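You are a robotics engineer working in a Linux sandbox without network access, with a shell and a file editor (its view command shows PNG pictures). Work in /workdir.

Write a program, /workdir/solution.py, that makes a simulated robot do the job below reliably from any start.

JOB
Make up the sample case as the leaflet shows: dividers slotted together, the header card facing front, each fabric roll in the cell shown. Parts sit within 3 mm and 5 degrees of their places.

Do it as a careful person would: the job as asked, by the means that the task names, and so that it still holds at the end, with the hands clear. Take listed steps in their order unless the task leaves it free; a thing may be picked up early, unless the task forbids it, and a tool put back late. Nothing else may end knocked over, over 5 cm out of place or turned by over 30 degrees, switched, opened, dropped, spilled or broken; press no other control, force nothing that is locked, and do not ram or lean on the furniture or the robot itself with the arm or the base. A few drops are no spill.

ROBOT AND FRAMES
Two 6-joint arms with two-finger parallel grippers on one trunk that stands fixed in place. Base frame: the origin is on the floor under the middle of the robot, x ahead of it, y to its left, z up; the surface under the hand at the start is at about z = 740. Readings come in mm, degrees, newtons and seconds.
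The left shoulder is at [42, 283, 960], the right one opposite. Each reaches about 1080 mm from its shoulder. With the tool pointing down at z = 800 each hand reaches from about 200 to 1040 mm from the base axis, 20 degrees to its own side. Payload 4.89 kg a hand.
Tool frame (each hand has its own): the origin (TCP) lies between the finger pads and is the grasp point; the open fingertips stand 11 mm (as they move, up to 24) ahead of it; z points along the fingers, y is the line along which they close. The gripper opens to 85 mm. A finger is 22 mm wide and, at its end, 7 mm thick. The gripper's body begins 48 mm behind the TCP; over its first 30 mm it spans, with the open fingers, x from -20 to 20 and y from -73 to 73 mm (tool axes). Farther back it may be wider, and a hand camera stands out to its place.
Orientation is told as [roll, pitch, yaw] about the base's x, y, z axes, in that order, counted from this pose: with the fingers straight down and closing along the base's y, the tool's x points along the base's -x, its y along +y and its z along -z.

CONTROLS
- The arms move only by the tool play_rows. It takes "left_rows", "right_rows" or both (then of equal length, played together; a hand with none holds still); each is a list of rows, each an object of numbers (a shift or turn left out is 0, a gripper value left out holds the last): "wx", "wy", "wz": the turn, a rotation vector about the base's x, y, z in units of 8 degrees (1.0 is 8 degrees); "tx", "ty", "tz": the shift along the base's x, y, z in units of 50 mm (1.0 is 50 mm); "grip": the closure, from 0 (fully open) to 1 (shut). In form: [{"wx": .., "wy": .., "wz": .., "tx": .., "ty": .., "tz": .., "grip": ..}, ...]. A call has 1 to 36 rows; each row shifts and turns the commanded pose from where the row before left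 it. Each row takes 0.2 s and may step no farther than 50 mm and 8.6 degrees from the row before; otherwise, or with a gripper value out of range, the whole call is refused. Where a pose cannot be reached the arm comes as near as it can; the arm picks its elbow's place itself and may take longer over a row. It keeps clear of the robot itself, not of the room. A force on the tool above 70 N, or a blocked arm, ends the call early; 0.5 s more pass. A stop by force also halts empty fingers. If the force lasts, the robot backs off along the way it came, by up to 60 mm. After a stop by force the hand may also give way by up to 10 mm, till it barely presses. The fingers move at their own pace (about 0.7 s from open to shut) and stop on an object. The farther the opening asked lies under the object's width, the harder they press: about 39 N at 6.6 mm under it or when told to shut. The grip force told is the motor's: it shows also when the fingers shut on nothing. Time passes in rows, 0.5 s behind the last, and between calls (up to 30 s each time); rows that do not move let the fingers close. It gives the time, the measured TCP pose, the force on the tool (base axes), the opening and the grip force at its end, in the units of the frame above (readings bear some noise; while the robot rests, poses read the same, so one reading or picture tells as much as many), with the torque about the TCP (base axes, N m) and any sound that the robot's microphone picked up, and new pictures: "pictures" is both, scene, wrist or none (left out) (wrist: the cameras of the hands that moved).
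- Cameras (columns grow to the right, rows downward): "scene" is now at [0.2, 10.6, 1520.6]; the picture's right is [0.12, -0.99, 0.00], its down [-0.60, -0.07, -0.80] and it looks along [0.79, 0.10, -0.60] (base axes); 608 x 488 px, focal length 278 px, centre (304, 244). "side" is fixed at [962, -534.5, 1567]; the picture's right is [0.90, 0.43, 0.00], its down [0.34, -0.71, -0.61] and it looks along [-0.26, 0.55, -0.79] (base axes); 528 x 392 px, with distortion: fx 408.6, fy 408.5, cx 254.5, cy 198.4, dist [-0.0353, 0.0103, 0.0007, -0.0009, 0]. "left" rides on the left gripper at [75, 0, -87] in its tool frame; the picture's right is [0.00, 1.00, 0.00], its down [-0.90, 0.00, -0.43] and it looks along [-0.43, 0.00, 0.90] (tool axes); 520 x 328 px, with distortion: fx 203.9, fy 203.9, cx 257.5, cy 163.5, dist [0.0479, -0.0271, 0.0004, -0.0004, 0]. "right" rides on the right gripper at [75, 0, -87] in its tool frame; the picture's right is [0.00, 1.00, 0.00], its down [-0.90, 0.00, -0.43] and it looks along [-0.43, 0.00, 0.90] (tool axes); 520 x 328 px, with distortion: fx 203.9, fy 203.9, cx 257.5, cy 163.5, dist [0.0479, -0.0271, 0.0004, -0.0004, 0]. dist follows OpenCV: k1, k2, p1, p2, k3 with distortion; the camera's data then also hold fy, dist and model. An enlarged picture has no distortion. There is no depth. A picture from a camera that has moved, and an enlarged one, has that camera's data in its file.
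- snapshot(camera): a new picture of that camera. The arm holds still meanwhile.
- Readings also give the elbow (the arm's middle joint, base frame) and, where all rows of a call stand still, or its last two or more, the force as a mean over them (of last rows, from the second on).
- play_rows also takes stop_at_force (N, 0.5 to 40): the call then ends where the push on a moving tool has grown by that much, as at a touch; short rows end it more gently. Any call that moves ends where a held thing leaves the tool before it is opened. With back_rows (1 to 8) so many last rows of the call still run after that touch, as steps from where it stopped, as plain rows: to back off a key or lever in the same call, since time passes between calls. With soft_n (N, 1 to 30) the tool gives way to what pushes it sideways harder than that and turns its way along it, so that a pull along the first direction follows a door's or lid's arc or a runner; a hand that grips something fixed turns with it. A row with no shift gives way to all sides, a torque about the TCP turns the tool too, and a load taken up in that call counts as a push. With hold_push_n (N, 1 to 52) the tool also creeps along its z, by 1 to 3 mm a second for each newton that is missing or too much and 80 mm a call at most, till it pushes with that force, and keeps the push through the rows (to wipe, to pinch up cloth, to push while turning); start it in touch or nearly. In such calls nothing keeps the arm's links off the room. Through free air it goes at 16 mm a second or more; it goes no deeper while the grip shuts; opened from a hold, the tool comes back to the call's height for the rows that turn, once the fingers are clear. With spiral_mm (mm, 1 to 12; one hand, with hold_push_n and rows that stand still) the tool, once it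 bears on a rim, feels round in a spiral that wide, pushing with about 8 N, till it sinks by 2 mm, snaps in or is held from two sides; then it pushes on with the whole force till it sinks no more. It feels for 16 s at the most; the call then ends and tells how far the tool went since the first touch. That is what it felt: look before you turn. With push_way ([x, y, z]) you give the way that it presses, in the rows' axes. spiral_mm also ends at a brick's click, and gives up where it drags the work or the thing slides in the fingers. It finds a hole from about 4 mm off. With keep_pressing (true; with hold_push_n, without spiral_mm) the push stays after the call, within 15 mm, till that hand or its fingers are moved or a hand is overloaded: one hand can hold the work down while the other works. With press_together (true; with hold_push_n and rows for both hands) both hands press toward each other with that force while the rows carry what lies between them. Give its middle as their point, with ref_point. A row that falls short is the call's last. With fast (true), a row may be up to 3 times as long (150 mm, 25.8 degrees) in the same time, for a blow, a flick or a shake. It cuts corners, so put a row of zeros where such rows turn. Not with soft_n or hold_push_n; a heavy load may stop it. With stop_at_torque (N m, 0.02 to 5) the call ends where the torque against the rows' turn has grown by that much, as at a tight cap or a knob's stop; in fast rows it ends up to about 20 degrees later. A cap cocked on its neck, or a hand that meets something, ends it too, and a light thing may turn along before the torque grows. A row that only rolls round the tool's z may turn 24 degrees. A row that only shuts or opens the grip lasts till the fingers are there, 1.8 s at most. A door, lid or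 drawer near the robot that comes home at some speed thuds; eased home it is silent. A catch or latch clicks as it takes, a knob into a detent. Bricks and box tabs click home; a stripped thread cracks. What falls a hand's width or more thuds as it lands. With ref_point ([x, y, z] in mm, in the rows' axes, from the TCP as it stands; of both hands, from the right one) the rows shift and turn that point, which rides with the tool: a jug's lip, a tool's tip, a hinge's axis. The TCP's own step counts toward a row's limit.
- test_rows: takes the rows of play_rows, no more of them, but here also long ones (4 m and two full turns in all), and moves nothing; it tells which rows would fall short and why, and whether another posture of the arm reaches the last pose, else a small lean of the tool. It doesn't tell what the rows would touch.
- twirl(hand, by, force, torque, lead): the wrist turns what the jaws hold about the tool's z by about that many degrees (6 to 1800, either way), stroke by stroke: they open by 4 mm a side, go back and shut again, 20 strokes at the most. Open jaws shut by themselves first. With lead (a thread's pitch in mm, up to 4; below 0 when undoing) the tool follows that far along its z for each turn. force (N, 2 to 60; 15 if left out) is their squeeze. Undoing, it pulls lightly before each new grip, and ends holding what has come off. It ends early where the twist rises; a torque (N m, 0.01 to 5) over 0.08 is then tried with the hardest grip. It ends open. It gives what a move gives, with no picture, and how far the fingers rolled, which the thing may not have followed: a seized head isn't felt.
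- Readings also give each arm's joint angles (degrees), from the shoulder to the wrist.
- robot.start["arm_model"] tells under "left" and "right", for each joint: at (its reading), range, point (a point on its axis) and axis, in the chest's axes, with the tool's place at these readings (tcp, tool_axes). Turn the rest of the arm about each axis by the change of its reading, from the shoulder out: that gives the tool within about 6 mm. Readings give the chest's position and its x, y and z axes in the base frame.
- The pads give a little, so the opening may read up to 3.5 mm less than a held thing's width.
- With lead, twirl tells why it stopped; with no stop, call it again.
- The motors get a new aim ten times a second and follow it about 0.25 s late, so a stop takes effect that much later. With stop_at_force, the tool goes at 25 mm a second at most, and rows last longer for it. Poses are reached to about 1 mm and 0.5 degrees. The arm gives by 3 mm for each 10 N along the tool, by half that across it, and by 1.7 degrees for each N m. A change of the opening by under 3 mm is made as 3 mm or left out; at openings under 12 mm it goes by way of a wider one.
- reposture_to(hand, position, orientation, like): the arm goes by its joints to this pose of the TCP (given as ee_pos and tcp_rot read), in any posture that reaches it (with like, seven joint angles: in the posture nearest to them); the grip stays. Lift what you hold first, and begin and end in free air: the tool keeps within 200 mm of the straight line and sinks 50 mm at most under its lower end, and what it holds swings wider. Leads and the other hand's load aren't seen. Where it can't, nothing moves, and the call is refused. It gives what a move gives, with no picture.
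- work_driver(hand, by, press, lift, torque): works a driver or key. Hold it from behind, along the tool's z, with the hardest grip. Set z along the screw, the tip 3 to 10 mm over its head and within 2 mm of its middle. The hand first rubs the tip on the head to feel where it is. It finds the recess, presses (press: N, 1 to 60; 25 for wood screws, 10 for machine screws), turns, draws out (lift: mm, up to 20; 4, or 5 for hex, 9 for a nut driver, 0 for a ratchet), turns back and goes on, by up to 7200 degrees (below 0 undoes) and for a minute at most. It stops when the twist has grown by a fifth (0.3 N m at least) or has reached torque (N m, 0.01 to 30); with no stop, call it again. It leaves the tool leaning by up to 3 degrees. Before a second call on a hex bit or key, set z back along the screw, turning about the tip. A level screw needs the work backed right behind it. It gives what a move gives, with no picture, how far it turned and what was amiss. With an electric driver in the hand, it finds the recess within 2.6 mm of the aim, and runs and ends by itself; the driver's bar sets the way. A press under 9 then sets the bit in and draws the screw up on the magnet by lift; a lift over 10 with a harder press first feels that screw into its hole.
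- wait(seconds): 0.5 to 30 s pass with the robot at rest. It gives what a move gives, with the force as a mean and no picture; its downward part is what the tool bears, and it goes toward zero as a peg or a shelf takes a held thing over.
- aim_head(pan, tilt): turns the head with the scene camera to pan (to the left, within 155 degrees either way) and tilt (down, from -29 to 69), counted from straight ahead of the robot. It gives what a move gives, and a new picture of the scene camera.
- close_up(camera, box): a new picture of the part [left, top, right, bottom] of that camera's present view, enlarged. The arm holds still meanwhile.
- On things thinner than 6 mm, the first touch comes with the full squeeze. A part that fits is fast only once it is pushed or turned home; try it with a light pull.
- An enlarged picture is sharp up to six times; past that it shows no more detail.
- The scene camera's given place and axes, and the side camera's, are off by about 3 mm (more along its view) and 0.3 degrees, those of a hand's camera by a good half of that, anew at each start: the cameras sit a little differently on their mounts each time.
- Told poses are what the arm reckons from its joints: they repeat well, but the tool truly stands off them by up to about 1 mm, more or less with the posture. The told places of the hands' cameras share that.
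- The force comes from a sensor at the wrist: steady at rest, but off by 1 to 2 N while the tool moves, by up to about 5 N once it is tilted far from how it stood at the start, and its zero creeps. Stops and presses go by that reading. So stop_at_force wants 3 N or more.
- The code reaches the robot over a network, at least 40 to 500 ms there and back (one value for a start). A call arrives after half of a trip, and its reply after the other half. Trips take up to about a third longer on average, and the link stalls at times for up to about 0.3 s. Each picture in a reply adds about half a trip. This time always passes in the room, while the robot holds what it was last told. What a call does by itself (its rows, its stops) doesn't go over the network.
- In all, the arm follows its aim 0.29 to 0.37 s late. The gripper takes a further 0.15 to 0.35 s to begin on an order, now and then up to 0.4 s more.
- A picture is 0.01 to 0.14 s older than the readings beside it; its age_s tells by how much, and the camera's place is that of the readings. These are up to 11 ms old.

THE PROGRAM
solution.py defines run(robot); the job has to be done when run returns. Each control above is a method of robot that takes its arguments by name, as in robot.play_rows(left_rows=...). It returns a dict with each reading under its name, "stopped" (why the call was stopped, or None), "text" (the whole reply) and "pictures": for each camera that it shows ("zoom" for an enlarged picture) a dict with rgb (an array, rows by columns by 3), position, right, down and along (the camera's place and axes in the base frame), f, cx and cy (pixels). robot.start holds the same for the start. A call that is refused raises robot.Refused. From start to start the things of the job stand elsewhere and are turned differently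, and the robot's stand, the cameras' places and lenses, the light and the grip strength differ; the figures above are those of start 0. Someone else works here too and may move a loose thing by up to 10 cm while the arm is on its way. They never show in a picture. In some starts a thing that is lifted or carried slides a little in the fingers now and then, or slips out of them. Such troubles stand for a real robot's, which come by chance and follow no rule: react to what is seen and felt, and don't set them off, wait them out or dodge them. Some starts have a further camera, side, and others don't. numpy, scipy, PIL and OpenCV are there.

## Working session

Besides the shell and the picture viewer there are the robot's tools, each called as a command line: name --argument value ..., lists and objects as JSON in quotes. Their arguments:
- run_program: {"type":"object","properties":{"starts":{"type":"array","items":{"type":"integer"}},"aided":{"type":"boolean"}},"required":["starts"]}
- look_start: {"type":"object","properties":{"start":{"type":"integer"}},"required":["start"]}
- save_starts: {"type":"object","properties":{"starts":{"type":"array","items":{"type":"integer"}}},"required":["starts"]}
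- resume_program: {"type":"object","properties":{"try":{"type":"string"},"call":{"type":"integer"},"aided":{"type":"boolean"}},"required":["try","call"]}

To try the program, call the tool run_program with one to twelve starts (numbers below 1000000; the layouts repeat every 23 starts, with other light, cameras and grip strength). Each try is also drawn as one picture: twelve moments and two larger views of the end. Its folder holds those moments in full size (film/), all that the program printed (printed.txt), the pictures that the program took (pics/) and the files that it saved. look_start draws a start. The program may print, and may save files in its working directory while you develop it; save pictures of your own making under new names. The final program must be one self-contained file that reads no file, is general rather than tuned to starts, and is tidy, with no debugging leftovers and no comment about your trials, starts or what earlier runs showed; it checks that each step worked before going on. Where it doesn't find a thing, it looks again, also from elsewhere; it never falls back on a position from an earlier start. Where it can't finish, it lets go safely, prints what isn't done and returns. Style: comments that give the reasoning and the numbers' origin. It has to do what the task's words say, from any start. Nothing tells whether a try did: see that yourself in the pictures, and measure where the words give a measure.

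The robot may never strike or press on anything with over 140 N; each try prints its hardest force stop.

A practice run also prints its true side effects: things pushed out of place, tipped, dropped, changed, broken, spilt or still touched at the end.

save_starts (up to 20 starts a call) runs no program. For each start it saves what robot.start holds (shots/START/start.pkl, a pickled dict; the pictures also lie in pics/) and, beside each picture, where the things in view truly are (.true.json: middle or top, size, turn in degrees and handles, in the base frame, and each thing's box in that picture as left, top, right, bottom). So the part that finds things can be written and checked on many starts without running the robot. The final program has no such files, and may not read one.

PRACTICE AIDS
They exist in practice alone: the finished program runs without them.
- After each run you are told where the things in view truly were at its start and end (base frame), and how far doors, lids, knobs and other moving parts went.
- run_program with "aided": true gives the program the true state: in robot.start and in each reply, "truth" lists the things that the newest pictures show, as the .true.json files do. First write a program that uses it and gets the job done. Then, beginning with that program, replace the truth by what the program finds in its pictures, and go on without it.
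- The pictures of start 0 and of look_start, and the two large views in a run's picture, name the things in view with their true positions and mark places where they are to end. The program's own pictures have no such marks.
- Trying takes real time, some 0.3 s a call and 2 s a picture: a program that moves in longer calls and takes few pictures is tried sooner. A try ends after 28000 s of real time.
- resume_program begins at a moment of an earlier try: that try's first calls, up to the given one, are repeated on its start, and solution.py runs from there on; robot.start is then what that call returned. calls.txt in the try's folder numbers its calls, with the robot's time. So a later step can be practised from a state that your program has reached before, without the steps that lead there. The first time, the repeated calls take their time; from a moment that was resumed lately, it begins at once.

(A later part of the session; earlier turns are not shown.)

```bash
cd /workdir; sed -n 1,440p src/70_job.py
```

```text
# ---------------------------------------------------------------- the job

LOW = TABLE + ROLL_H + 15                          # what is carried stays above the rolls
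HIGH = SLOT_FLOOR + SIZE['card'][1] + 18           # and an empty hand above the card
ROLLS_AREA = np.array([820.0, -100.0, TABLE + ROLL_H])     # the middle of the mat's right half
# Of the 3 mm that a part may be off, a quarter is left for the error of measuring.
TOLERANCE = 2.25


def calibrate(views, fits):
    """A hand camera's mount, and the case's pose, from fits of the case in pictures
    that were taken with the wrist turned different ways.  The priors are the errors
    that the task gives for the mount and for each pose of the arm."""
    def misses(x):
        found = [x[3:9] / (2, 2, 2, 0.2, 0.2, 0.2), x[9:] / 0.4]
        for view, fit, shift in zip(views, fits, x[9:].reshape(-1, 3)):
            view.remount(x[3:9])
            points = CASE_EDGES.at(x[:3]).points + shift
            off = ((view.project(points) - fit.pixels) * fit.normals).sum(1) * view.mm_per_pixel(points)
            found.append(off[fit.good])
        return np.concatenate(found)

    x = least_squares(misses, np.append(fits[0].value[:3], np.zeros(6 + 3 * len(views)))).x
    say('shifts', x[9:])
    if min(fit.support for fit in fits) < 0.6 or np.abs(x[9:]).max() > 1.5:
        raise Trouble('the case moved while it was looked at')
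    return x[3:9], np.append(x[:3], 0.0)


class Job:
    def __init__(self, robot):
        self.robot = robot
        self.left, self.right = Arm(robot, 'left'), Arm(robot, 'right')
        self.head = View(robot.aim_head(pan=0, tilt=42)['pictures']['scene'])
        self.scene_shift = None                    # the head camera's error, once a hand has looked too
        self.edge = self.case = self.block = self.leaflet = None
        self.colours = None                        # of the roll that belongs in each cell
        self.racked = []                           # the block's slots that still hold a part
        self.astray = False                        # whether the part that is due has left its slot
        self.fitted = []                           # the seats that are done
        self.rolls = {}                            # cell: where its roll is, while it isn't done
        self.filled = []                           # the cells that are done
        self.slides = 0                            # how often a fallen part has been slid along
        self.troubles = 0                          # since the last step that worked
        self.pulled = 0.0                          # how far the block has been drawn in

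    # ------------------------------------------------------------ moving about

    def things(self, without=None):
        """All that a hand could hit or that could hide something."""
        found = case_boxes(self.case) + block_boxes(self.block, self.racked) + [leaflet_box(self.leaflet)]
        return found + self.contents(without) + [roll for cell, roll in self.rolls.items() if cell != without]

    def contents(self, without=None):
        return ([seat_box(self.case, seat) for seat in self.fitted if seat != without]
                + [self.home(cell) for cell in self.filled if cell != without])

    def tall_things(self):
        """All but the case and its dividers, on which a roll may have fallen."""
        cards = [seat_box(self.case, seat) for seat in self.fitted if seat[0] == 'card']
        return cards + [self.home(cell) for cell in self.filled] + list(self.rolls.values()) + [leaflet_box(self.leaflet)]

    def home(self, cell):
        return Roll.standing(placed(self.case, CELLS[cell]), FLOOR)

    def travel(self, arm, goal, gap=None):
        """Up, across and down, with the other arm out of the way.  A load goes no
        higher than it must, so that little happens if it slips."""
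        if np.linalg.norm((goal - arm.aim)[:2]) < 12 and np.abs(goal - arm.aim)[3:].max() < 8:
            return arm.move(goal, gap=gap)
        if goal[0] != PARKED[arm.side][0]:
            self.park(self.right if arm is self.left else self.left)
        points = np.vstack([hand_skin(PICK_GAP, 12.0)] + ([arm.load] if arm.held else []))
        for level in np.linspace(LOW, HIGH, 5) if arm.held else [HIGH]:
            ends = [shifted(pose, max(level - pose[2] - (points @ tool_axes(pose)[2]).min(), 0.0) * UP)
                    for pose in (arm.aim, goal)]
            if level == HIGH or all(clearance(drawn_in(arm.side, pose), points, self.things()) > 9
                                    for pose in between(*ends, 12.0)):
                return arm.move(*ends, goal, gap=gap)

    def park(self, arm):
        if np.linalg.norm(arm.pose[:3] - PARKED[arm.side]) > 10:
            self.travel(arm, tool_pose(PARKED[arm.side], 0.0))

    def let_go(self, arm):
        """Sets a load that can't be put in its place down on what is under it."""
        if arm.held:
            arm.feel((TABLE - arm.aim[2]) * UP)
            arm.open(arm.gap + 16)

    # ------------------------------------------------------------ looking

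    def vantages(self, point, radius):
        """Pictures of a part of the table: the head's, then each hand's from high up.
        When a step has failed twice, the head may have misled it, and a hand looks first."""
        point = np.array(point, float)
        hands = sorted((self.left, self.right), key=lambda arm: np.linalg.norm(point - SHOULDER[arm.side]))
        for arm in [None] + hands if self.troubles != 2 else [hands[0], None, hands[1]]:
            yield self.look_down(arm, point, radius, 1080.0) if arm else self.look_from_head(point, radius)

    def look_from_head(self, point, radius):
        self.park(self.left)
        self.park(self.right)
        view = View(zoom(self.robot, 'scene', self.head, point, radius))
        if self.scene_shift is not None:
            view.remount(np.append(view.told_axes @ self.scene_shift, np.zeros(3)))
        return view

    def look_down(self, arm, point, radius, height, blockers=(), turned=0.0):
        # The camera stands 75 mm behind the fingers and looks 25 degrees forward.
        outward = heading(point - SHOULDER[arm.side]) + turned
        above = tool_pose((*(point - (0.75 * height - 680) * way(outward))[:2], height), outward)
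        self.travel(arm, drawn_in(arm.side, above, 20.0), gap=85.0)
        return arm.look(point, radius, blockers)

    def survey(self):
        """Finds everything on the table afresh."""
        self.racked = list(TAKEN_FROM[len(self.fitted) + self.astray:])
        for view in self.vantages((800, 20, RIM), 440):
            self.edge = find_table_edge(view) if self.edge is None else self.edge
            leaflet, clearness = find_leaflet(view, np.array([1080.0, -50.0]), 300)
            if clearness > 0.65:
                self.leaflet = leaflet
            # The card hides the lip, so the case's way round is then known only from before.
            fit = find_case(view, np.array([800.0, 30.0]), 260,
                            self.case[2] + np.arange(-42.0, 43.0, 3.0) if self.fitted else ALL_ROUND)
            say('leaflet', self.leaflet, clearness, 'edge', self.edge, 'case', fit.value, fit.support, fit.wood)
            if self.leaflet is not None and fit.support > (0.5 if self.filled else 0.7):
                self.case = fit.value
                break
        else:
            if not self.astray:                    # a fallen part may cover it, or the block
                raise Trouble('the case or the leaflet is not to be seen')
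        for view in self.vantages((800, 270, RIM), 260) if self.racked else ():
            fit = find_block(view, self.racked, np.array([800.0, 270.0]), 230, np.arange(-70.0, 71.0, 2.0))
            say('block', fit.value, fit.support, fit.agree)
            if fit.support > 0.55:
                self.block = fit.value
                break
        else:
            if self.racked and not self.astray:
                raise Trouble('the block is not to be seen')
        if self.colours is None:
            self.read_leaflet()
        else:
            self.find_rolls()

    def standing_rolls(self, view):
        """The rolls that stand on the table in this picture, and their colours."""
        spots = spot_rolls(view, ROLLS_AREA, 380)
        say('spots', [round(s, 2) for _, s in spots[:12]])
        rolls = [roll for roll, score in spots
                 if score > 0.7 and drag_room(self.case[:2], self.case[2], roll.middle[None, :2])[0] > 10]
        return rolls, np.array([roll_colour(view, roll) for roll in rolls])

    def read_leaflet(self):
        """Gives each cell the roll whose colour is most like that of its disc."""
        for view in self.vantages(ROLLS_AREA, 320):
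            rolls, colours = self.standing_rolls(view)
            if len(rolls) >= len(CELLS):
                break
        else:
            raise Trouble('a roll is not to be seen')
        for view in self.vantages(placed(self.leaflet, on_sheet(*DISCS[4])), 220):
            leaflet = find_leaflet(view, placed(self.leaflet, on_sheet(*DISCS[4])), 40)[0]
            view.blockers += case_boxes(self.case) + block_boxes(self.block, self.racked) + rolls
            discs = disc_colours(view, leaflet)
            # One hidden disc gets the roll that is left over.
            cost = np.array([np.zeros(len(rolls)) if d is None else tint_distance(colours, d) for d in discs])
            cells, chosen = linear_sum_assignment(cost)
            say('discs', cost[cells, chosen], np.sort(cost, 1)[:, 1])
            if sum(d is None for d in discs) <= 1 and cost[cells, chosen].max() < 0.45:
                self.colours, self.rolls = colours[chosen], {cell: rolls[k] for cell, k in enumerate(chosen)}
                return
        raise Trouble("the leaflet's plan can't be read")

    def find_rolls(self):
        """Finds the rolls that aren't done, by their colours.  One that does not
        stand where it stood before is then looked at from near by."""
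        before, self.rolls = self.rolls, {}
        for view in self.vantages(ROLLS_AREA, 380):
            missing = [cell for cell in FILL_ORDER if cell not in self.filled and cell not in self.rolls]
            seen = {}
            for roll, colour in zip(*self.standing_rolls(view)):
                misfits = tint_distance(self.colours, colour)
                if misfits.min() < 0.25 and colour.any():      # no two rolls are more alike than that
                    seen.setdefault(int(misfits.argmin()), roll)
            for cell in set(missing) & set(seen) & set(before):
                if np.linalg.norm(seen[cell].middle - before[cell].middle) < 12:
                    self.rolls[cell] = seen[cell]
            hand = view.blockers
            for cell in (cell for cell in missing if cell not in self.rolls):
                view.blockers = hand + self.tall_things()
                roll, support = ((seen[cell], 1.0) if cell in seen else
                                 find_fallen_roll(view, self.colours[cell], ROLLS_AREA, 380, self.case))
                say('rough', cell, roll.middle, roll.tilt, support)
                keep('lost', view, self.left, colour=self.colours[cell], case=self.case)
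                if support > 0.5:
                    self.inspect_roll(cell, roll.middle)
            if len(self.rolls) + len(self.filled) == len(CELLS):
                return
        raise Trouble('a roll is not to be seen')

    def inspect_roll(self, cell, near):
        """Measures from above how a roll has come to rest."""
        arm = self.right if near[1] < 200 else self.left
        view = self.look_down(arm, near, 100, 960.0, self.tall_things())
        keep('inspect', view, arm, colour=self.colours[cell], case=self.case, near=near)
        roll, support = find_fallen_roll(view, self.colours[cell], near, 80, self.case)
        say('INSPECT', cell, roll.middle, roll.tilt, support)
        if support < 0.6:
            return
        roll = Roll(roll.middle, UP if roll.tilt < 8 else roll.axis * np.sign(roll.axis[2]))
        inside = drag_room(self.case[:2], self.case[2], roll.middle[None, :2])[0] < 0
        if not roll.tilt and roll.top[2] < FLOOR + ROLL_H + 6:
            roll = Roll.standing(roll.middle, FLOOR if inside else TABLE)
        if np.linalg.norm(roll.middle - self.home(cell).middle) < 6:
            self.filled.append(cell)
        else:
            self.rolls[cell] = roll

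    def over_case(self, arm, turned=0.0):
        """Takes a hand to where its camera sees all of the case."""
        yaw = heading(origin_of(self.case) - SHOULDER[arm.side]) + turned
        pose = tool_pose(placed(self.case, (0, 0, 940.0)) - 15 * way(yaw), yaw)
        self.travel(arm, drawn_in(arm.side, pose, 8.0), gap=85.0)

    def see_case(self, arm, blockers=()):
        """Measures the case from where the hand is, and gives the picture."""
        tall = [thing for thing in self.contents() if isinstance(thing, Roll) or thing.half[2] > 30]
        view = arm.look(placed(self.case, (0, 0, RIM)), 130, tall + list(blockers))
        dividers = sum((seat_edges(seat) for seat in self.fitted if seat[0] != 'card'), Edges())

        def refined(guess):
            return fit_case(view, guess, more=dividers, height=0.1 if arm.calibrated else 2.0)

        fit = refined(self.case)
        if fit.support < 0.8:
            near = find_case(view, self.case, 20, self.case[2] + np.arange(-6.0, 7.0, 2.0))
            fit = max(fit, refined(near.value), key=lambda fit: fit.support)
        say('see_case', fit.value, fit.value[:3] - self.case[:3], 'support', fit.support, fit.good.sum())
        if fit.support < 0.65 or fit.error[:2].max() > 0.3:
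            keep('moved', view, arm, case=self.case)
            fit = find_case(arm.look(blockers=blockers), self.case, 130, self.case[2] + np.arange(-45.0, 46.0, 3.0))
            self.case = fit.value if fit.support > 0.5 else self.case
            raise Trouble('the case is not where it was')
        self.case = fit.value
        return view

    def first_look(self):
        """Sets the head's camera right by the left hand's view of the case."""
        seen = self.case
        self.over_case(self.left)
        fit = find_case(self.left.look(placed(seen, (0, 0, RIM)), 150), seen, 24)
        say('first', fit.value, fit.value - seen, fit.support)
        if fit.support < 0.7:
            raise Trouble('the case is not where it was seen')
        self.case = fit.value
        middle = placed(self.case[:3], (CELL_X[1], 0, RIM))
        self.scene_shift = middle - placed(seen, (CELL_X[1], 0, RIM))
        # An error in the head's height had moved everything along its line of sight.
        sight = middle - self.head.eye
        shift = self.scene_shift - self.scene_shift[2] / sight[2] * sight
        self.edge, self.block, self.leaflet = self.edge + shift[0], self.block + shift, self.leaflet + shift
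        self.rolls = {cell: Roll(roll.middle + shift, roll.axis) for cell, roll in self.rolls.items()}

    def calibrate(self, arm):
        views, fits = [], []
        for turned in np.array([135.0, 45.0, -45.0, -135.0]) * (-1 if arm is self.left else 1):
            self.over_case(arm, turned)
            views.append(arm.look(placed(self.case, (0, 0, RIM)), 125, self.contents()))
            near = find_case(views[-1], self.case, 12, self.case[2] + np.arange(-2.0, 3.0, 2.0))
            fits.append(fit_case(views[-1], near.value))
        arm.mount, self.case = calibrate(views, fits)
        arm.mat, arm.calibrated = views[1].mat_colour(), True
        say('mount', arm.side, arm.mount, self.case, [round(fit.support, 2) for fit in fits])

    # ------------------------------------------------------------ the case

    def block_room(self):
        """The outline of the room that the block needs, with its way in and back."""
        pull = block_pull(self.block, self.racked)
        return outline(self.block, (-BLOCK_X - pull, -80), (BLOCK_X + self.pulled, 80)), pull

    def case_is_workable(self):
        marks, pull = self.block_room()
        return (abs(wrap(self.case[2])) < 35 and case_slack(self.case[:2], self.case[2]) >= 3
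                and (not pull or drag_room(self.case[:2], self.case[2], marks).min() > 3))

    def plan_drag(self):
        """The arm, the wall, the case's poses and the hand's for a drag.  The
        hand leans only where it needs the reach."""
        fixed = np.vstack([self.block_room()[0], outline(self.leaflet, (0, -SHEET[0] / 2), (10, SHEET[0] / 2))])
        rolls = np.array([roll.middle[:2] for roll in self.rolls.values()]).reshape(-1, 2)
        tall = block_boxes(self.block, self.racked) + [leaflet_box(self.leaflet)]
        points = hand_skin(WALL_GAP, 8.0)
        for lean, arm in itertools.product((0.0, -25.0, 25.0), (self.left, self.right)):
            for wall, route in case_routes(self.case, fixed, rolls, self.edge, arm.side, lean):
                for turned in (0.0, 180.0, -180.0, 360.0, -360.0):
                    poses = [wall_grip(pose, (*wall[:2], wall[2] + turned), -lean if turned % 360 else lean)
                             for pose in route]
                    if (all(reaches(arm.side, pose, 2.0) and clearance(pose, points, tall) > 5 for pose in poses)
                            and clearance(poses[0], points, self.contents()) > 2):
                        return arm, wall, route, poses
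        raise Trouble('there is no room to bring the case within reach')

    def drag_case(self):
        """Draws the case, by a wall, to where it faces the robot within reach."""
        arm, wall, route, poses = self.plan_drag()
        say('route', arm.side, wall, route[0], route[-1], len(route), poses[0])

        def room(marks):
            return np.min([drag_room(pose[:2], pose[2], marks, wall) for pose in route], 0) - ROLL_R

        for cell, roll in list(self.rolls.items()):
            if room(roll.middle[None, :2])[0] < 4 or clearance(poses[0], hand_skin(WALL_GAP, 8.0), [roll]) < 3:
                say('ASIDE', cell)
                if not self.set_aside(cell, room):
                    raise Trouble("a roll stands in the case's way")
                return
        self.travel(arm, drawn_in(arm.side, shifted(poses[0], 70 * UP)), gap=WALL_GAP)
        self.see_case(arm)
        if np.linalg.norm(self.case[:2] - route[0][:2]) > 6:
            raise Trouble('the case has been moved')
        arm.move(shifted(poses[0], 25 * UP))
        if arm.feel(-25 * UP, 8.0) > 3:
            raise Trouble('the fingers met the rim')
        arm.close(case_boxes(self.case)[0], CASE_Y - INNER_Y, WALL_GAP)
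        try:
            # The lattice's corners are rounded off, and a row is half a step.
            smooth = ndimage.uniform_filter1d(np.array(poses[:1] + poses + poses[-1:]), 3, axis=0, mode='nearest')
            arm.play([pose for a, b in zip(smooth, smooth[1:]) for pose in between(a, b, 12.0, 7.0)])
        finally:
            arm.open(WALL_GAP)
        self.case = np.array([*route[-1][:2], wrap(route[-1][2]), 0.0])
        arm.move(shifted(arm.aim, 70 * UP))
        self.see_case(arm)

    # ------------------------------------------------------------ the flat parts

    def slot_grip(self, slot):
        kind, x = RACKED[slot]
        return part_grip(kind, placed(self.block, (x, 0.0, racked_top(slot)[2])), self.block[2] + 90)

    def see_block(self, slot):
        """Measures the block from above one of its slots, and gives the picture."""
        view = self.left.look(placed(self.block, racked_top(slot) + (0, -20, 0)), 110)
        fit = find_block(view, self.racked, self.block, 24, self.block[2] + np.arange(-4.0, 5.0, 2.0))
        say('block', fit.value, fit.value - self.block, fit.support, fit.agree)
        keep(f'rack{slot}', view, self.left, block=fit.value)
        if fit.support < 0.5:
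            raise Trouble('the block is not where it was')
        self.block = fit.value
        return view

    def take_part(self, slot):
        """Grips the part that stands in this slot of the block."""
        arm, kind = self.left, RACKED[slot][0]
        # The card leans in its slot: the fingers open wider and set it upright.
        gap = 34.0 if kind == 'card' else 22.0
        self.travel(arm, drawn_in('left', shifted(self.slot_grip(slot), 45 * UP)), gap=gap)
        if not part_shows(self.see_block(slot), self.block, slot):
            self.astray = slot == TAKEN_FROM[len(self.fitted)]
            raise Trouble(f'{PART_NAMES[kind]} is not in its slot')
        arm.move(shifted(self.slot_grip(slot), 22 * UP))
        if arm.feel(-22 * UP) > 4:
            raise Trouble(f'the fingers met the top of the {kind} part')
        arm.close(racked_box(self.block, slot), THICK, gap)

    def slide_block(self, pull):
        """Moves the block toward the robot by the part that the hand holds."""
        self.left.move(shifted(self.left.aim, -pull * way(self.block[2])), step=12.0)
        self.pulled += pull
        self.block = self.block - pull * way(self.block[2])

    def lower_part(self, kind, home, depth, asides):
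        """Feeds the held part into a slot `depth` deep, in which the hand's pose is
        to be `home`.  `asides` are the offsets across the slot for each try."""
        arm, along, across = self.left, way(home[5]), way(home[5] + 90)
        arm.move(shifted(home, (depth + 20) * UP))
        # A part that has slid down in the fingers gets there that much sooner.
        ready = depth + 5 if arm.feel(-15 * UP) < 1.5 else arm.pose[2] - home[2] + 5
        nudge = step = 0.0
        for aside in asides:
            arm.move(np.array([*arm.aim[:2], home[2] + ready, *arm.aim[3:]]), step=12.0)
            arm.settle(shifted(home, nudge * along + aside * across + ready * UP))
            nudge, force, torque = (arm.pose - home)[:3] @ along, arm.force, arm.torque
            say('low hover', (arm.pose - home)[:3] @ turn('z', home[5]), (arm.pose - home)[3:])
            # A groove's flare takes a firm push; the card would only turn in the fingers.
            if arm.feel(-14 * UP, 6.0 if kind == 'card' else 12.0, 2.0) < 2:
                arm.feel((home[2] - 1 - arm.aim[2]) * UP, 14.0, 3.0)
                if arm.pose[2] - home[2] < min(depth - 3, PART_DEPTH - 2):
                    say(kind, 'inserted', (arm.pose - home)[:3] @ turn('z', home[5]), arm.force)
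                    return
                # One that jams this far in has turned in the fingers: the block sets it level again.
                if arm.pose[2] - home[2] < depth - 14:
                    say(kind, 'BLOCKED deep', (arm.pose - home)[:3] @ turn('z', home[5]))
                    break
            # The torque tells which end is caught.  The steps away from it are
            # smaller than the play in the slot, and are halved on turning back.
            if arm.force[2] - force[2] < 4:
                arm.play([shifted(arm.aim, -1.8 * UP)])
            force, torque = arm.force - force, arm.torque - torque
            caught = 1000 * torque @ np.cross(along, UP) - (SIZE[kind][1] + 8) * force @ along
            say(kind, 'BLOCKED', (arm.pose - home)[:3] @ turn('z', home[5]), force @ turn('z', home[5]), torque @ turn('z', home[5]), caught / max(force[2], 0.1))
            step = -np.sign(caught) * (1.2 if step * caught <= 0 else max(abs(step) / 2, 0.5))
            nudge += step
        arm.move(shifted(arm.aim, (home[2] + depth + 20 - arm.aim[2]) * UP), step=12.0)
        raise Trouble(f'the {kind} part does not go in')

    def lower_card(self, home):
        """The card's slot has no flare and only 1 mm of play at each end, so the
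        card goes in by its left corner first.  The lip behind the slot leads that
        corner in, and the slot's end then leads the other."""
        arm, corner = self.left, placed(self.case, (CARD_X, SIZE['card'][0] / 2, FLOOR))

        def pose(back, left, height, tilt):
            """The hand's, with the corner so far from its place at the slot's mouth."""
            return shifted(pitched(home, corner, tilt), turn('z', self.case[2]) @ (back, left, RIM - FLOOR + height))

        arm.move(pose(-3.0, -3.5, 20.0, 6.0))
        # A card that has slid down in the fingers gets there that much sooner.
        left = arm.feel(-15 * UP)
        slid = 0.0 if left < 1.5 else left + 5
        for margin in (3.5, 5.5, 7.5):
            arm.move(pose(-3.0, -margin, slid + 5, 6.0), step=12.0)
            arm.settle(arm.aim)
            arm.move(pose(2.5, -margin, slid + 5, 6.0), step=2.0)
            rest = [arm.feel(-9 * UP, 4.0, 2.0)]
            if rest[-1] < 2:
                arm.move(pose(1.0, margin - 1.5, slid - 4, 6.0), step=2.0)
                say('card at end', (arm.pose - arm.aim), arm.force, arm.torque)
                rest.append(arm.feel_to(pose(0.0, margin - 1.5, slid - 9, 0.0), 5.0, 2.0))
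            if rest[-1] < 2:
                say('card upright', (arm.pose - arm.aim), arm.force, arm.torque)
                arm.feel_to(shifted(home, turn('z', self.case[2]) @ (0.0, margin - 3.0, -1.0)), 14.0, 3.0)
                if arm.pose[2] - home[2] < PART_DEPTH - 2:
                    say('card inserted', (arm.pose - home)[:3] @ turn('z', home[5]), (arm.pose - home)[3:], arm.force, rest)
```

```bash
cd /workdir; sed -n 440,870p src/70_job.py
```

```text
                    say('card inserted', (arm.pose - home)[:3] @ turn('z', home[5]), (arm.pose - home)[3:], arm.force, rest)
                    return
            say('card BLOCKED', rest, (arm.pose - home)[:3] @ turn('z', home[5]), arm.force, arm.torque)
            arm.move(np.array([*arm.aim[:2], pose(0.0, 0.0, slid + 5, 6.0)[2], *arm.aim[3:]]), step=12.0)
        arm.move(shifted(arm.aim, 25 * UP), step=12.0)
        raise Trouble('the card does not go in')

    def seat_part(self, seat):
        """Carries the held part to the case, sees how it hangs, and slots it in."""
        arm, (kind, x, y, turned) = self.left, seat
        length, height = SIZE[kind]
        # Held a little to one side, the part's end shows against the mat.
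        shown = placed(self.case, (x, y, RIM + 26 + height)) - 15 * way(self.case[2] + turned)
        hover = part_grip(kind, shown, self.case[2] + turned)
        self.travel(arm, hover)
        self.see_case(arm)
        shown, yaw = shown + (arm.pose - hover)[:3], arm.pose[5]
        view = arm.look(shown - (length / 2 - 20) * way(yaw), 42)
        view.blockers = []
        keep(f'held{len(self.fitted)}', view, arm, top=shown)
        real, real_yaw = held_part(view, kind, shown, yaw)
        say('held', kind, (real - shown) @ turn('z', yaw), real_yaw - yaw)
        home = part_grip(kind, placed(self.case, (x, y, FLOOR + height)), self.case[2] + turned + yaw - real_yaw)
        if kind == 'card':
            return self.lower_card(shifted(home, shown - real))
        self.lower_part(kind, shifted(home, shown - real), RIM - FLOOR, [0.0] * 6 + [0.8, -0.8])

    def rack_part(self, slot):
        """Puts the held part back into the block."""
        self.travel(self.left, shifted(self.slot_grip(slot), 45 * UP))
        self.see_block(slot)
        self.lower_part(RACKED[slot][0], self.slot_grip(slot), BLOCK_TOP - SLOT_FLOOR,
                        (0.0, 0.8, -0.8, 1.6, -1.6, 2.4, -2.4))
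        self.left.open(22.0)

    def fit_part(self, seat, slot):
        arm = self.left
        # The block is drawn in by its nearest part, and pushed back by its last.
        pull, nearest = block_pull(self.block, self.racked), min(self.racked)
        self.take_part(nearest if pull else slot)
        if pull:
            self.slide_block(pull + 5)
            if nearest != slot:
                return arm.open(22.0)
        elif len(self.racked) == 1 and self.pulled > 10:
            self.slide_block(-self.pulled)
        self.racked.remove(slot)
        self.astray = True
        try:
            arm.move(shifted(arm.aim, 25 * UP), step=12.0)
            self.seat_part(seat)
        except Trouble:
            if arm.held:
                self.rack_part(slot)
                self.astray = False
            raise
        arm.open(22.0)
        self.press_home(seat)

    def part_heights(self, seat):
        """How far each end of a part in the case stands too high.  That shows from aside."""
        arm, (kind, x, y, turned) = self.left, seat
        aside = (0, -80 * np.sign(y), 0) if y else (-80, 0, 0)
        top = placed(self.case, np.add((x, y, FLOOR + SIZE[kind][1] + 55), aside))
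        self.travel(arm, part_grip(kind, top, self.case[2] + turned))
        view = self.see_case(arm)
        view.blockers = arm.outline() + [seat_box(self.case, s) for s in self.fitted if s[0] == 'card' != kind]
        edges = seat_edges(seat)
        share = (edges.points - (x, y, 0)) @ way(turned) / SIZE[kind][0] + 0.5

        def model(heights):
            raised = edges.points + np.outer(heights[0] + share * (heights[1] - heights[0]), UP)
            return Edges(raised, edges.along, edges.inward).at(self.case)

        # The card's slot keeps it level, and one of its edges may be lost against the leaflet.
        levels, enough = np.arange(0.0, 41.0, 8.0), 0.45 if kind == 'card' else 0.7
        raised = zip(levels, levels) if kind == 'card' else itertools.product(levels, levels)
        keep(f'seated{len(self.fitted)}', view, arm, case=self.case)
        for guesses in ([(0.0, 0.0), (7.0, 7.0)], raised):
            fit = max((Fit(view, model, guess, (6.0, 6.0), (3.0, 1.5, 1.0)) for guess in guesses),
                      key=lambda fit: fit.support - 0.003 * np.abs(fit.value).max())
            say('seated', kind, fit.value, fit.support, fit.seen.sum(), fit.error)
            if fit.support > enough:
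                return fit.value
        return None

    def press_home(self, seat):
        """Sees that a part sits on the case's floor, and presses it down if not."""
        kind, x, y, turned = seat
        self.fitted.append(seat)
        for attempt in range(4):
            heights = self.part_heights(seat)
            if heights is not None and heights.max() < TOLERANCE:
                self.astray = False
                return
            # One that stands far askew has an end on the rim, and can't be pressed in.
            if heights is None or attempt == 3 or abs(heights[1] - heights[0]) > 24:
                break
            along = 0.3 * SIZE[kind][0] * np.clip((heights[1] - heights[0]) / 2, -1, 1) * way(turned)
            top = placed(self.case, along + (x, y, FLOOR + SIZE[kind][1]))
            # Leaning fingers touch with a corner, 8 mm from their middle.
            lean = CARD_TILT if kind == 'card' else 0.0
            grip = tip_pose(top + 8 * abs(np.sin(np.radians(lean))) * UP, self.case[2] + turned, lean, 0.0)
            above = shifted(grip, (heights.max() + 12) * UP)
            arm = self.left if reaches('left', above, 3.0) else self.right
            self.travel(arm, above, gap=0.0)
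            arm.feel(-(heights.max() + 18) * UP, 12.0 + 4 * attempt, 3.0)
            say('PRESSED', kind, heights, arm.pose[2] - grip[2], arm.force, arm.gap)
            # The touch measures the height too, and is not misled by a part's lean.
            if abs(heights[1] - heights[0]) < 2 and abs(arm.pose[2] - grip[2]) < TOLERANCE:
                self.astray = False
                return arm.move(shifted(arm.aim, 40 * UP))
        self.fitted.remove(seat)
        raise Trouble(f'the {kind} part is not in its place')

    # ------------------------------------------------------------ a flat part that has fallen

    def find_part(self, seat, slot):
        """Looks from four sides where a hand lost the part, then at its slot and its seat."""
        origin, places = placed(self.block, racked_top(slot)), []
        others = block_boxes(self.block, self.racked)[1:] + self.contents() + case_walls(self.case)[:-1]
        for end in (arm.released for arm in (self.left, self.right) if arm.released is not None):
            # A hand goes on a little before it stops.
            places.append(end + min(0.5, 50 / np.linalg.norm(origin - end)) * (origin - end))
        for place in places + [origin, placed(self.case, (*seat[1:3], 0.0))]:
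            views = [self.look_down(self.left, np.append(place[:2], RIM - 18), 170, 1000.0, (), turned)
                     for turned in (-135.0, -45.0, 45.0, 135.0)]
            for k, view in enumerate(views): keep(f'side{k}', view, self.left, case=self.case, block=self.block, racked=self.racked, fitted=self.fitted, kind=seat[0], slot=slot, truth=[])
            part, support = find_plate(views, seat[0], others, block_boxes(self.block, []))
            say('STRAY', support, *((part.middle, part.axes[:, 0], part.axes[:, 2]) if part else ()))
            if support > 0.75:
                return part
        return None

    def grasp(self, arm, part, grip, rise=0.0):
        """Takes a part from just before it, and gives the grip as it has turned out."""
        goal = hand_pose(arm.side, part, grip)
        arm.feel_to(goal, 4.0)
        if np.linalg.norm((arm.pose - goal)[:3]) > 4:
            raise Trouble('the fingers met something on their way to a fallen part')
        # By its edges, the part is taken as deep as what lies under it allows.
        if grip.width > THICK:
            arm.feel(9 * tool_axes(goal)[:, 2], 3.0, 2.0)
        say('grasp', arm.side, goal, arm.pose - goal, arm.force)
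        grip = grip._replace(pose=np.append((arm.pose[:3] - part.middle) @ part.axes, grip.pose[3:]))
        arm.close(part, grip.width, grip.opening, rise)
        return grip

    def hand_over(self, giver, taker, part, held, grip):
        """Holds a part out so that the other hand can take this grip on it."""
        self.travel(giver, hand_pose(giver.side, part, held))
        grip = grip._replace(opening=grip.width + MEETING_PLAY)
        taker.move(*[hand_pose(taker.side, part, grip, back) for back in (150.0, 25.0)], gap=grip.opening)
        try:
            grip = self.grasp(taker, part, grip)
            giver.open(held.width + MEETING_PLAY)
        finally:
            empty = taker if giver.held else giver
            empty.move(shifted(empty.aim, -150 * tool_axes(empty.aim)[:, 2]))
        return grip

    def slide_part(self, part, route, things):
        """Wipes a part along with the fingertips, whose rubber holds it better than what it lies on."""
        arm, outward = self.left, heading(part.middle - SHOULDER['left'])
        shifts = [(place - part.middle) * (1, 1, 0) for place in route]
        room, start = roomiest('left', [tip_pose(part.middle + 12 * UP, outward + 15.0 * k, lean, 0.0)
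                                        for lean in (0.0, 25.0) for k in sorted(range(-8, 9), key=abs)], 0.0, things)
        say('SLIDE', shifts[-1], room, start)
        self.slides += 1
        if room < 1 or self.slides > 6:
            raise Trouble('a fallen part does not come to where it can be taken')
        self.travel(arm, shifted(start, 10 * UP), gap=0.0)
        arm.feel(-30 * UP, 3.0, 2.0)
        say('slide from', arm.pose, arm.force)
        arm.play([shifted(arm.aim, shift) for shift in shifts], hold_push_n=4.0, push_way=[0, 0, -1])
        say('slide to', arm.pose, arm.force)
        arm.released = arm.pose[:3]
        arm.move(shifted(arm.aim, 40 * UP))

    def recover_part(self, seat, slot):
        """Gets a part that has fallen back into its slot, which also sets it straight.  It
        stays astray till it has been seen there the right way up: lying, it may hide that."""
        kind, part = seat[0], self.find_part(seat, slot)
        if part is None or stands_at(kind, part, racked_box(self.block, slot), -way(self.block[2])):
            self.astray, self.racked = False, self.racked + [slot]
            return self.fit_part(seat, slot)
        if stands_at(kind, part, seat_box(self.case, seat), -way(self.case[2])):
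            return self.press_home(seat)
        things = case_walls(self.case) + self.things()[2:]
        plan = plan_retrieval(kind, part, things, self.edge)
        if not plan:
            route = card_slide(part, things, self.edge) if kind == 'card' else divider_slide(kind, part, things, self.edge)
            return self.slide_part(part, route, things)
        grips, slant = plan
        (side, held), arms = grips[0], {'left': self.left, 'right': self.right}
        part = slanted(part, held, slant)
        say('GRIPS', hand_pose(side, part, held), slant, [(s, float(g.width), float(g.opening)) for s, g in grips])
        self.travel(arms[side], hand_pose(side, part, held, 40.0), gap=held.opening)
        held = self.grasp(arms[side], part, held, SIZE[kind][1] * np.sin(np.radians(abs(slant))))
        arms[side].move(shifted(arms[side].aim, 25 * UP), step=8.0)
        for (giver, planned), (taker, grip) in zip(grips, grips[1:]):
            part = meeting(kind, *((planned, grip) if giver == 'left' else (grip, planned)))
            held = self.hand_over(arms[giver], arms[taker], part, held, grip)
        self.rack_part(slot)

    # ------------------------------------------------------------ the rolls

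    def plan_roll(self, cell):
        """The room that the hand has, the arm, its grip on the roll, and its yaw
        against the case's in the cell.  The lean must be the same in both places."""
        things, home, best = self.things(cell), self.home(cell), (-99.0,)
        if any(roll.distance(home.skin(8.0)).min() < -4 for other, roll in self.rolls.items() if other != cell):
            return best
        for arm, lean in itertools.product((self.right, self.left), LEANS):
            ends = [roll_grip(home.top, self.case[2] + yaw, lean) for yaw in CELL_YAWS]
            ends = [pose for pose in ends if reaches(arm.side, shifted(pose, (ROLL_H + 8) * UP), 0.0)]
            there, end = roomiest(arm.side, ends, RELEASE_GAP, things, 4.0)
            if there > best[0]:
                here, grip = roomiest(arm.side, free_grips(arm.side, self.rolls[cell], lean), PICK_GAP, things)
                if min(here, there) > best[0] + 0.5:
                    best = (min(here, there), arm, grip, end[5] - self.case[2])
            if best[0] >= 4:
                break
        return best

    def take_roll(self, cell, arm, grip):
        expected = self.rolls[cell]
        self.travel(arm, drawn_in(arm.side, shifted(grip, 45 * UP)), gap=PICK_GAP)
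        view = arm.look(expected.middle + 10 * UP, 60, self.things(cell))
        keep(f'pick{cell}', view, arm, top=expected.top, axis=expected.axis)
        if expected.tilt or expected.top[2] > FLOOR + ROLL_H:
            roll, support = fit_roll(view, expected, 4.0, 5.0, (6.0, 4.0, 2.5, 1.5, 1.0))
        else:
            roll, support = fit_roll(view, spot_rolls(view, expected.top, 24, expected.top[2] - ROLL_H)[0][0])
        shift = roll.middle - expected.middle
        same = np.linalg.norm(shift) < 12 if expected.tilt else looks_like(view, roll, self.colours[cell])
        say('roll', cell, arm.side, grip[3:], 'fit', shift, support)
        if support < 0.55 or not same:
            raise Trouble('a roll is not where it was')
        # Round a fallen roll the hand may have little room, so it feels all of its way.
        arm.move(shifted(grip, shift + (45 if expected.tilt else 22) * UP))
        if arm.feel_to(shifted(grip, shift)) > 4:
            raise Trouble('the fingers met the top of a roll')
        arm.close(roll, 2 * ROLL_R, PICK_GAP)
        # The other rolls were seen in the same picture as this one, and share its error.
        self.rolls = {other: Roll(roll.middle + shift * (1, 1, 0), roll.axis)
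                      for other, roll in self.rolls.items() if other != cell}
        arm.move(shifted(arm.aim, 20 * UP), step=12.0)

    def set_down(self, arm, cell, near, lean, room=None):
        """Puts the held roll on a free spot of the table, in reach of the right hand.
        `room` tells how far spots are from what has to stay free."""
        spots, things = Plan(near, 300.0, 16.0).at(TABLE + ROLL_R).reshape(-1, 3), self.things()
        free = np.min([thing.distance(spots) for thing in things], 0) - ROLL_R
        free = np.minimum(free, room(spots[:, :2]) if room else free)
        good = (free > 35) & (spots[:, 0] > self.edge + 60) & (np.abs(spots[:, 1]) < 380) & (slack('right', spots) > 0)
        for spot in sorted(spots[good], key=lambda spot: np.linalg.norm(spot - near))[:200:2]:
            roll = Roll.standing(spot)
            if lean == CROSSWISE:                  # it must lie so that it can then be stood up
                roll = Roll(spot, way(heading(spot - SHOULDER['right']) + 35))
                if roomiest('right', free_grips('right', roll, 45.0), PICK_GAP, things)[0] < 7:
                    continue
            spare, grip = roomiest(arm.side, free_grips(arm.side, roll, lean), PICK_GAP + 8, things)
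            if spare > 6:
                self.travel(arm, shifted(grip, 22 * UP))
                arm.feel(-30 * UP)
                arm.open(PICK_GAP + 8)
                self.rolls[cell] = roll
                return arm.move(shifted(arm.aim, 45 * UP), step=20.0)
        raise Trouble('there is no room to set a roll down')

    def set_aside(self, cell, room=None, least=1.5):
        """Puts a roll somewhere else, if the fingers have at `least` this room round it."""
        roll, things = self.rolls[cell], self.things(cell)
        for leans in (ALL_LEANS, (CROSSWISE,) if roll.tilt else ()):
            ways = [(*roomiest(arm.side, free_grips(arm.side, roll, lean), PICK_GAP, things), arm, lean)
                    for arm, lean in itertools.product((self.right, self.left), leans)]
            spare, grip, arm, lean = max(ways, key=lambda way: min(way[0], 6.0), default=(-99.0,) * 4)
            if spare > least:
                say('ASIDE', cell, spare, arm.side, grip, lean)
                self.take_roll(cell, arm, grip)
                self.set_down(arm, cell, roll.middle, lean, room)
                return True
        return False

    def seat_roll(self, cell, arm, lean, turned):
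        """Carries the held roll to its cell, sees how it hangs, and lowers it in."""
        for _ in range(3):
            shown = self.home(cell).top + (ROLL_H + 18) * UP
            hover = roll_grip(shown, self.case[2] + turned, lean)
            self.travel(arm, hover)
            shown = Roll(shown + (arm.pose - hover)[:3] - ROLL_H / 2 * UP)
            view = arm.look(shown.middle - 3 * UP, 52)
            keep(f'rheld{cell}', view, arm, top=shown.top)
            held, support = fit_roll(view, shown, 5.0, 5.0, (6.0, 4.0, 2.5, 1.5, 1.0))
            say('held', (held.middle - shown.middle) @ turn('z', hover[5]), held.tilt, support)
            if support < 0.55:
                raise Trouble('the held roll does not show')
            self.see_case(arm, [held])
            # The roll can only have tilted about the line along which the fingers close.
            tilt = np.degrees(np.arcsin(held.axis @ way(hover[5])))
            lean = -arm.pose[4] + tilt if abs(tilt) > 1.5 else lean
            home = tool_pose(self.home(cell).middle, self.case[2] + turned, lean)
            home = shifted(home, -tool_axes(home) @ ((held.middle - arm.pose[:3]) @ tool_axes(arm.pose)))
            ready = shifted(home, (RIM + 4 - FLOOR) * UP)
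            arm.move(shifted(home, (ROLL_H + 8) * UP), ready, step=15.0)
            arm.settle(ready)
            if arm.feel(-12 * UP, 5.0, 2.0) < 2:
                arm.feel((home[2] - 1 - arm.aim[2]) * UP, 5.0, 3.0)
            say('inserted', arm.pose - home, arm.force)
            if arm.pose[2] - home[2] < 10:
                return
        raise Trouble('a roll does not go into its cell')

    def check_roll(self, view, arm, cell):
        """Takes a cell off the list of those done unless its roll stands in its middle."""
        view.blockers = arm.outline() + self.things(cell)
        roll, support = fit_roll(view, self.home(cell))
        off = (roll.middle - self.home(cell).middle)[:2]
        say('set', cell, off @ turn('z', self.case[2])[:2, :2], support, tint_distance(roll_colour(view, roll), self.colours[cell]))
        if support < 0.55 or not looks_like(view, roll, self.colours[cell]):
            self.filled.remove(cell)
            raise Trouble('a roll is not in its cell')
        if np.linalg.norm(off) > TOLERANCE:
            say('OFF', cell)
            self.filled.remove(cell)
            self.rolls[cell] = Roll.standing(roll.middle, FLOOR)

    def fill_cell(self, cell, arm, grip, turned):
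        origin = self.rolls[cell].middle
        self.take_roll(cell, arm, grip)
        try:
            self.seat_roll(cell, arm, -grip[4], turned)
        except Trouble:
            if arm.held:
                self.set_down(arm, cell, origin, -grip[4])
            raise
        arm.open(RELEASE_GAP)
        self.filled.append(cell)
        arm.move(shifted(arm.aim, 50 * UP), step=20.0)
        self.check_roll(self.see_case(arm), arm, cell)

    def next_roll(self):
        """Deals with the first roll round which the fingers have room; those that have
        fallen come first.  At a pinch the fingers may brush a neighbour."""
        order = sorted(self.rolls, key=lambda cell: (not self.rolls[cell].tilt and self.rolls[cell].top[2] < FLOOR + ROLL_H,
                                                     FILL_ORDER.index(cell)))
        for least, cell in itertools.product((1.5, -2.5), order):
            if self.rolls[cell].tilt:
                if self.set_aside(cell, least=least):
                    return
                continue
            room, *plan = self.plan_roll(cell)
            say('plan', cell, room)
            if room > least:
                return self.fill_cell(cell, *plan)
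        if self.case_is_workable():
            raise Trouble('there is no room for the fingers round a roll')
        self.drag_case()

    # ------------------------------------------------------------ the whole

    def step(self):
        """Does the next thing that is due.  Gives whether the job is done."""
        if self.scene_shift is None:
            self.first_look()
        elif self.astray:
            self.recover_part(SEATS[len(self.fitted)], TAKEN_FROM[len(self.fitted)])
        elif not self.filled and not self.case_is_workable():
            self.drag_case()
        elif not self.left.calibrated:
            self.calibrate(self.left)
        elif len(self.fitted) < len(SEATS):
            self.fit_part(SEATS[len(self.fitted)], TAKEN_FROM[len(self.fitted)])
        elif not self.right.calibrated:
            self.calibrate(self.right)
        elif self.rolls:
            self.next_roll()
        else:
            self.over_case(self.right)
            view = self.see_case(self.right)
            keep('final', view, self.right, case=self.case)
            for cell in list(self.filled):
                self.check_roll(view, self.right, cell)
            return not self.rolls
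        return False

    def do(self):
        """Step by step; after a trouble everything is looked at again.  Without
        troubles the job takes 19 steps."""
        for steps in range(60):
            try:
                if self.troubles or not steps:
                    self.let_go(self.left)
                    self.let_go(self.right)
                    self.survey()
                if self.step():
                    return
                self.troubles = 0
            except (Trouble, self.robot.Refused) as trouble:
                say('TROUBLE', trouble)
                self.troubles += 1
                if self.troubles > 3:
                    raise
        raise Trouble('it takes too many tries')

    def undone(self):
        parts = [PART_NAMES[seat[0]] for seat in SEATS if seat not in self.fitted]
        cells = [f'row {cell // 3 + 1} column {cell % 3 + 1}' for cell in range(len(CELLS)) if cell not in self.filled]
        return ', '.join(parts + [f'the roll for {cell}' for cell in cells]) or 'the last check'


def run(robot):
    job = Job(robot)
    try:
        job.do()
        print('The case is made up.')
    except (Trouble, robot.Refused) as trouble:
        print(f'Stopped, as {trouble}.  Not done: {job.undone()}.')
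    for arm in (job.left, job.right):
        try:
            job.let_go(arm)
            job.park(arm)
        except (Trouble, robot.Refused) as trouble:
            print(f'The {arm.side} hand is not parked, as {trouble}.')
    summary(job)
```

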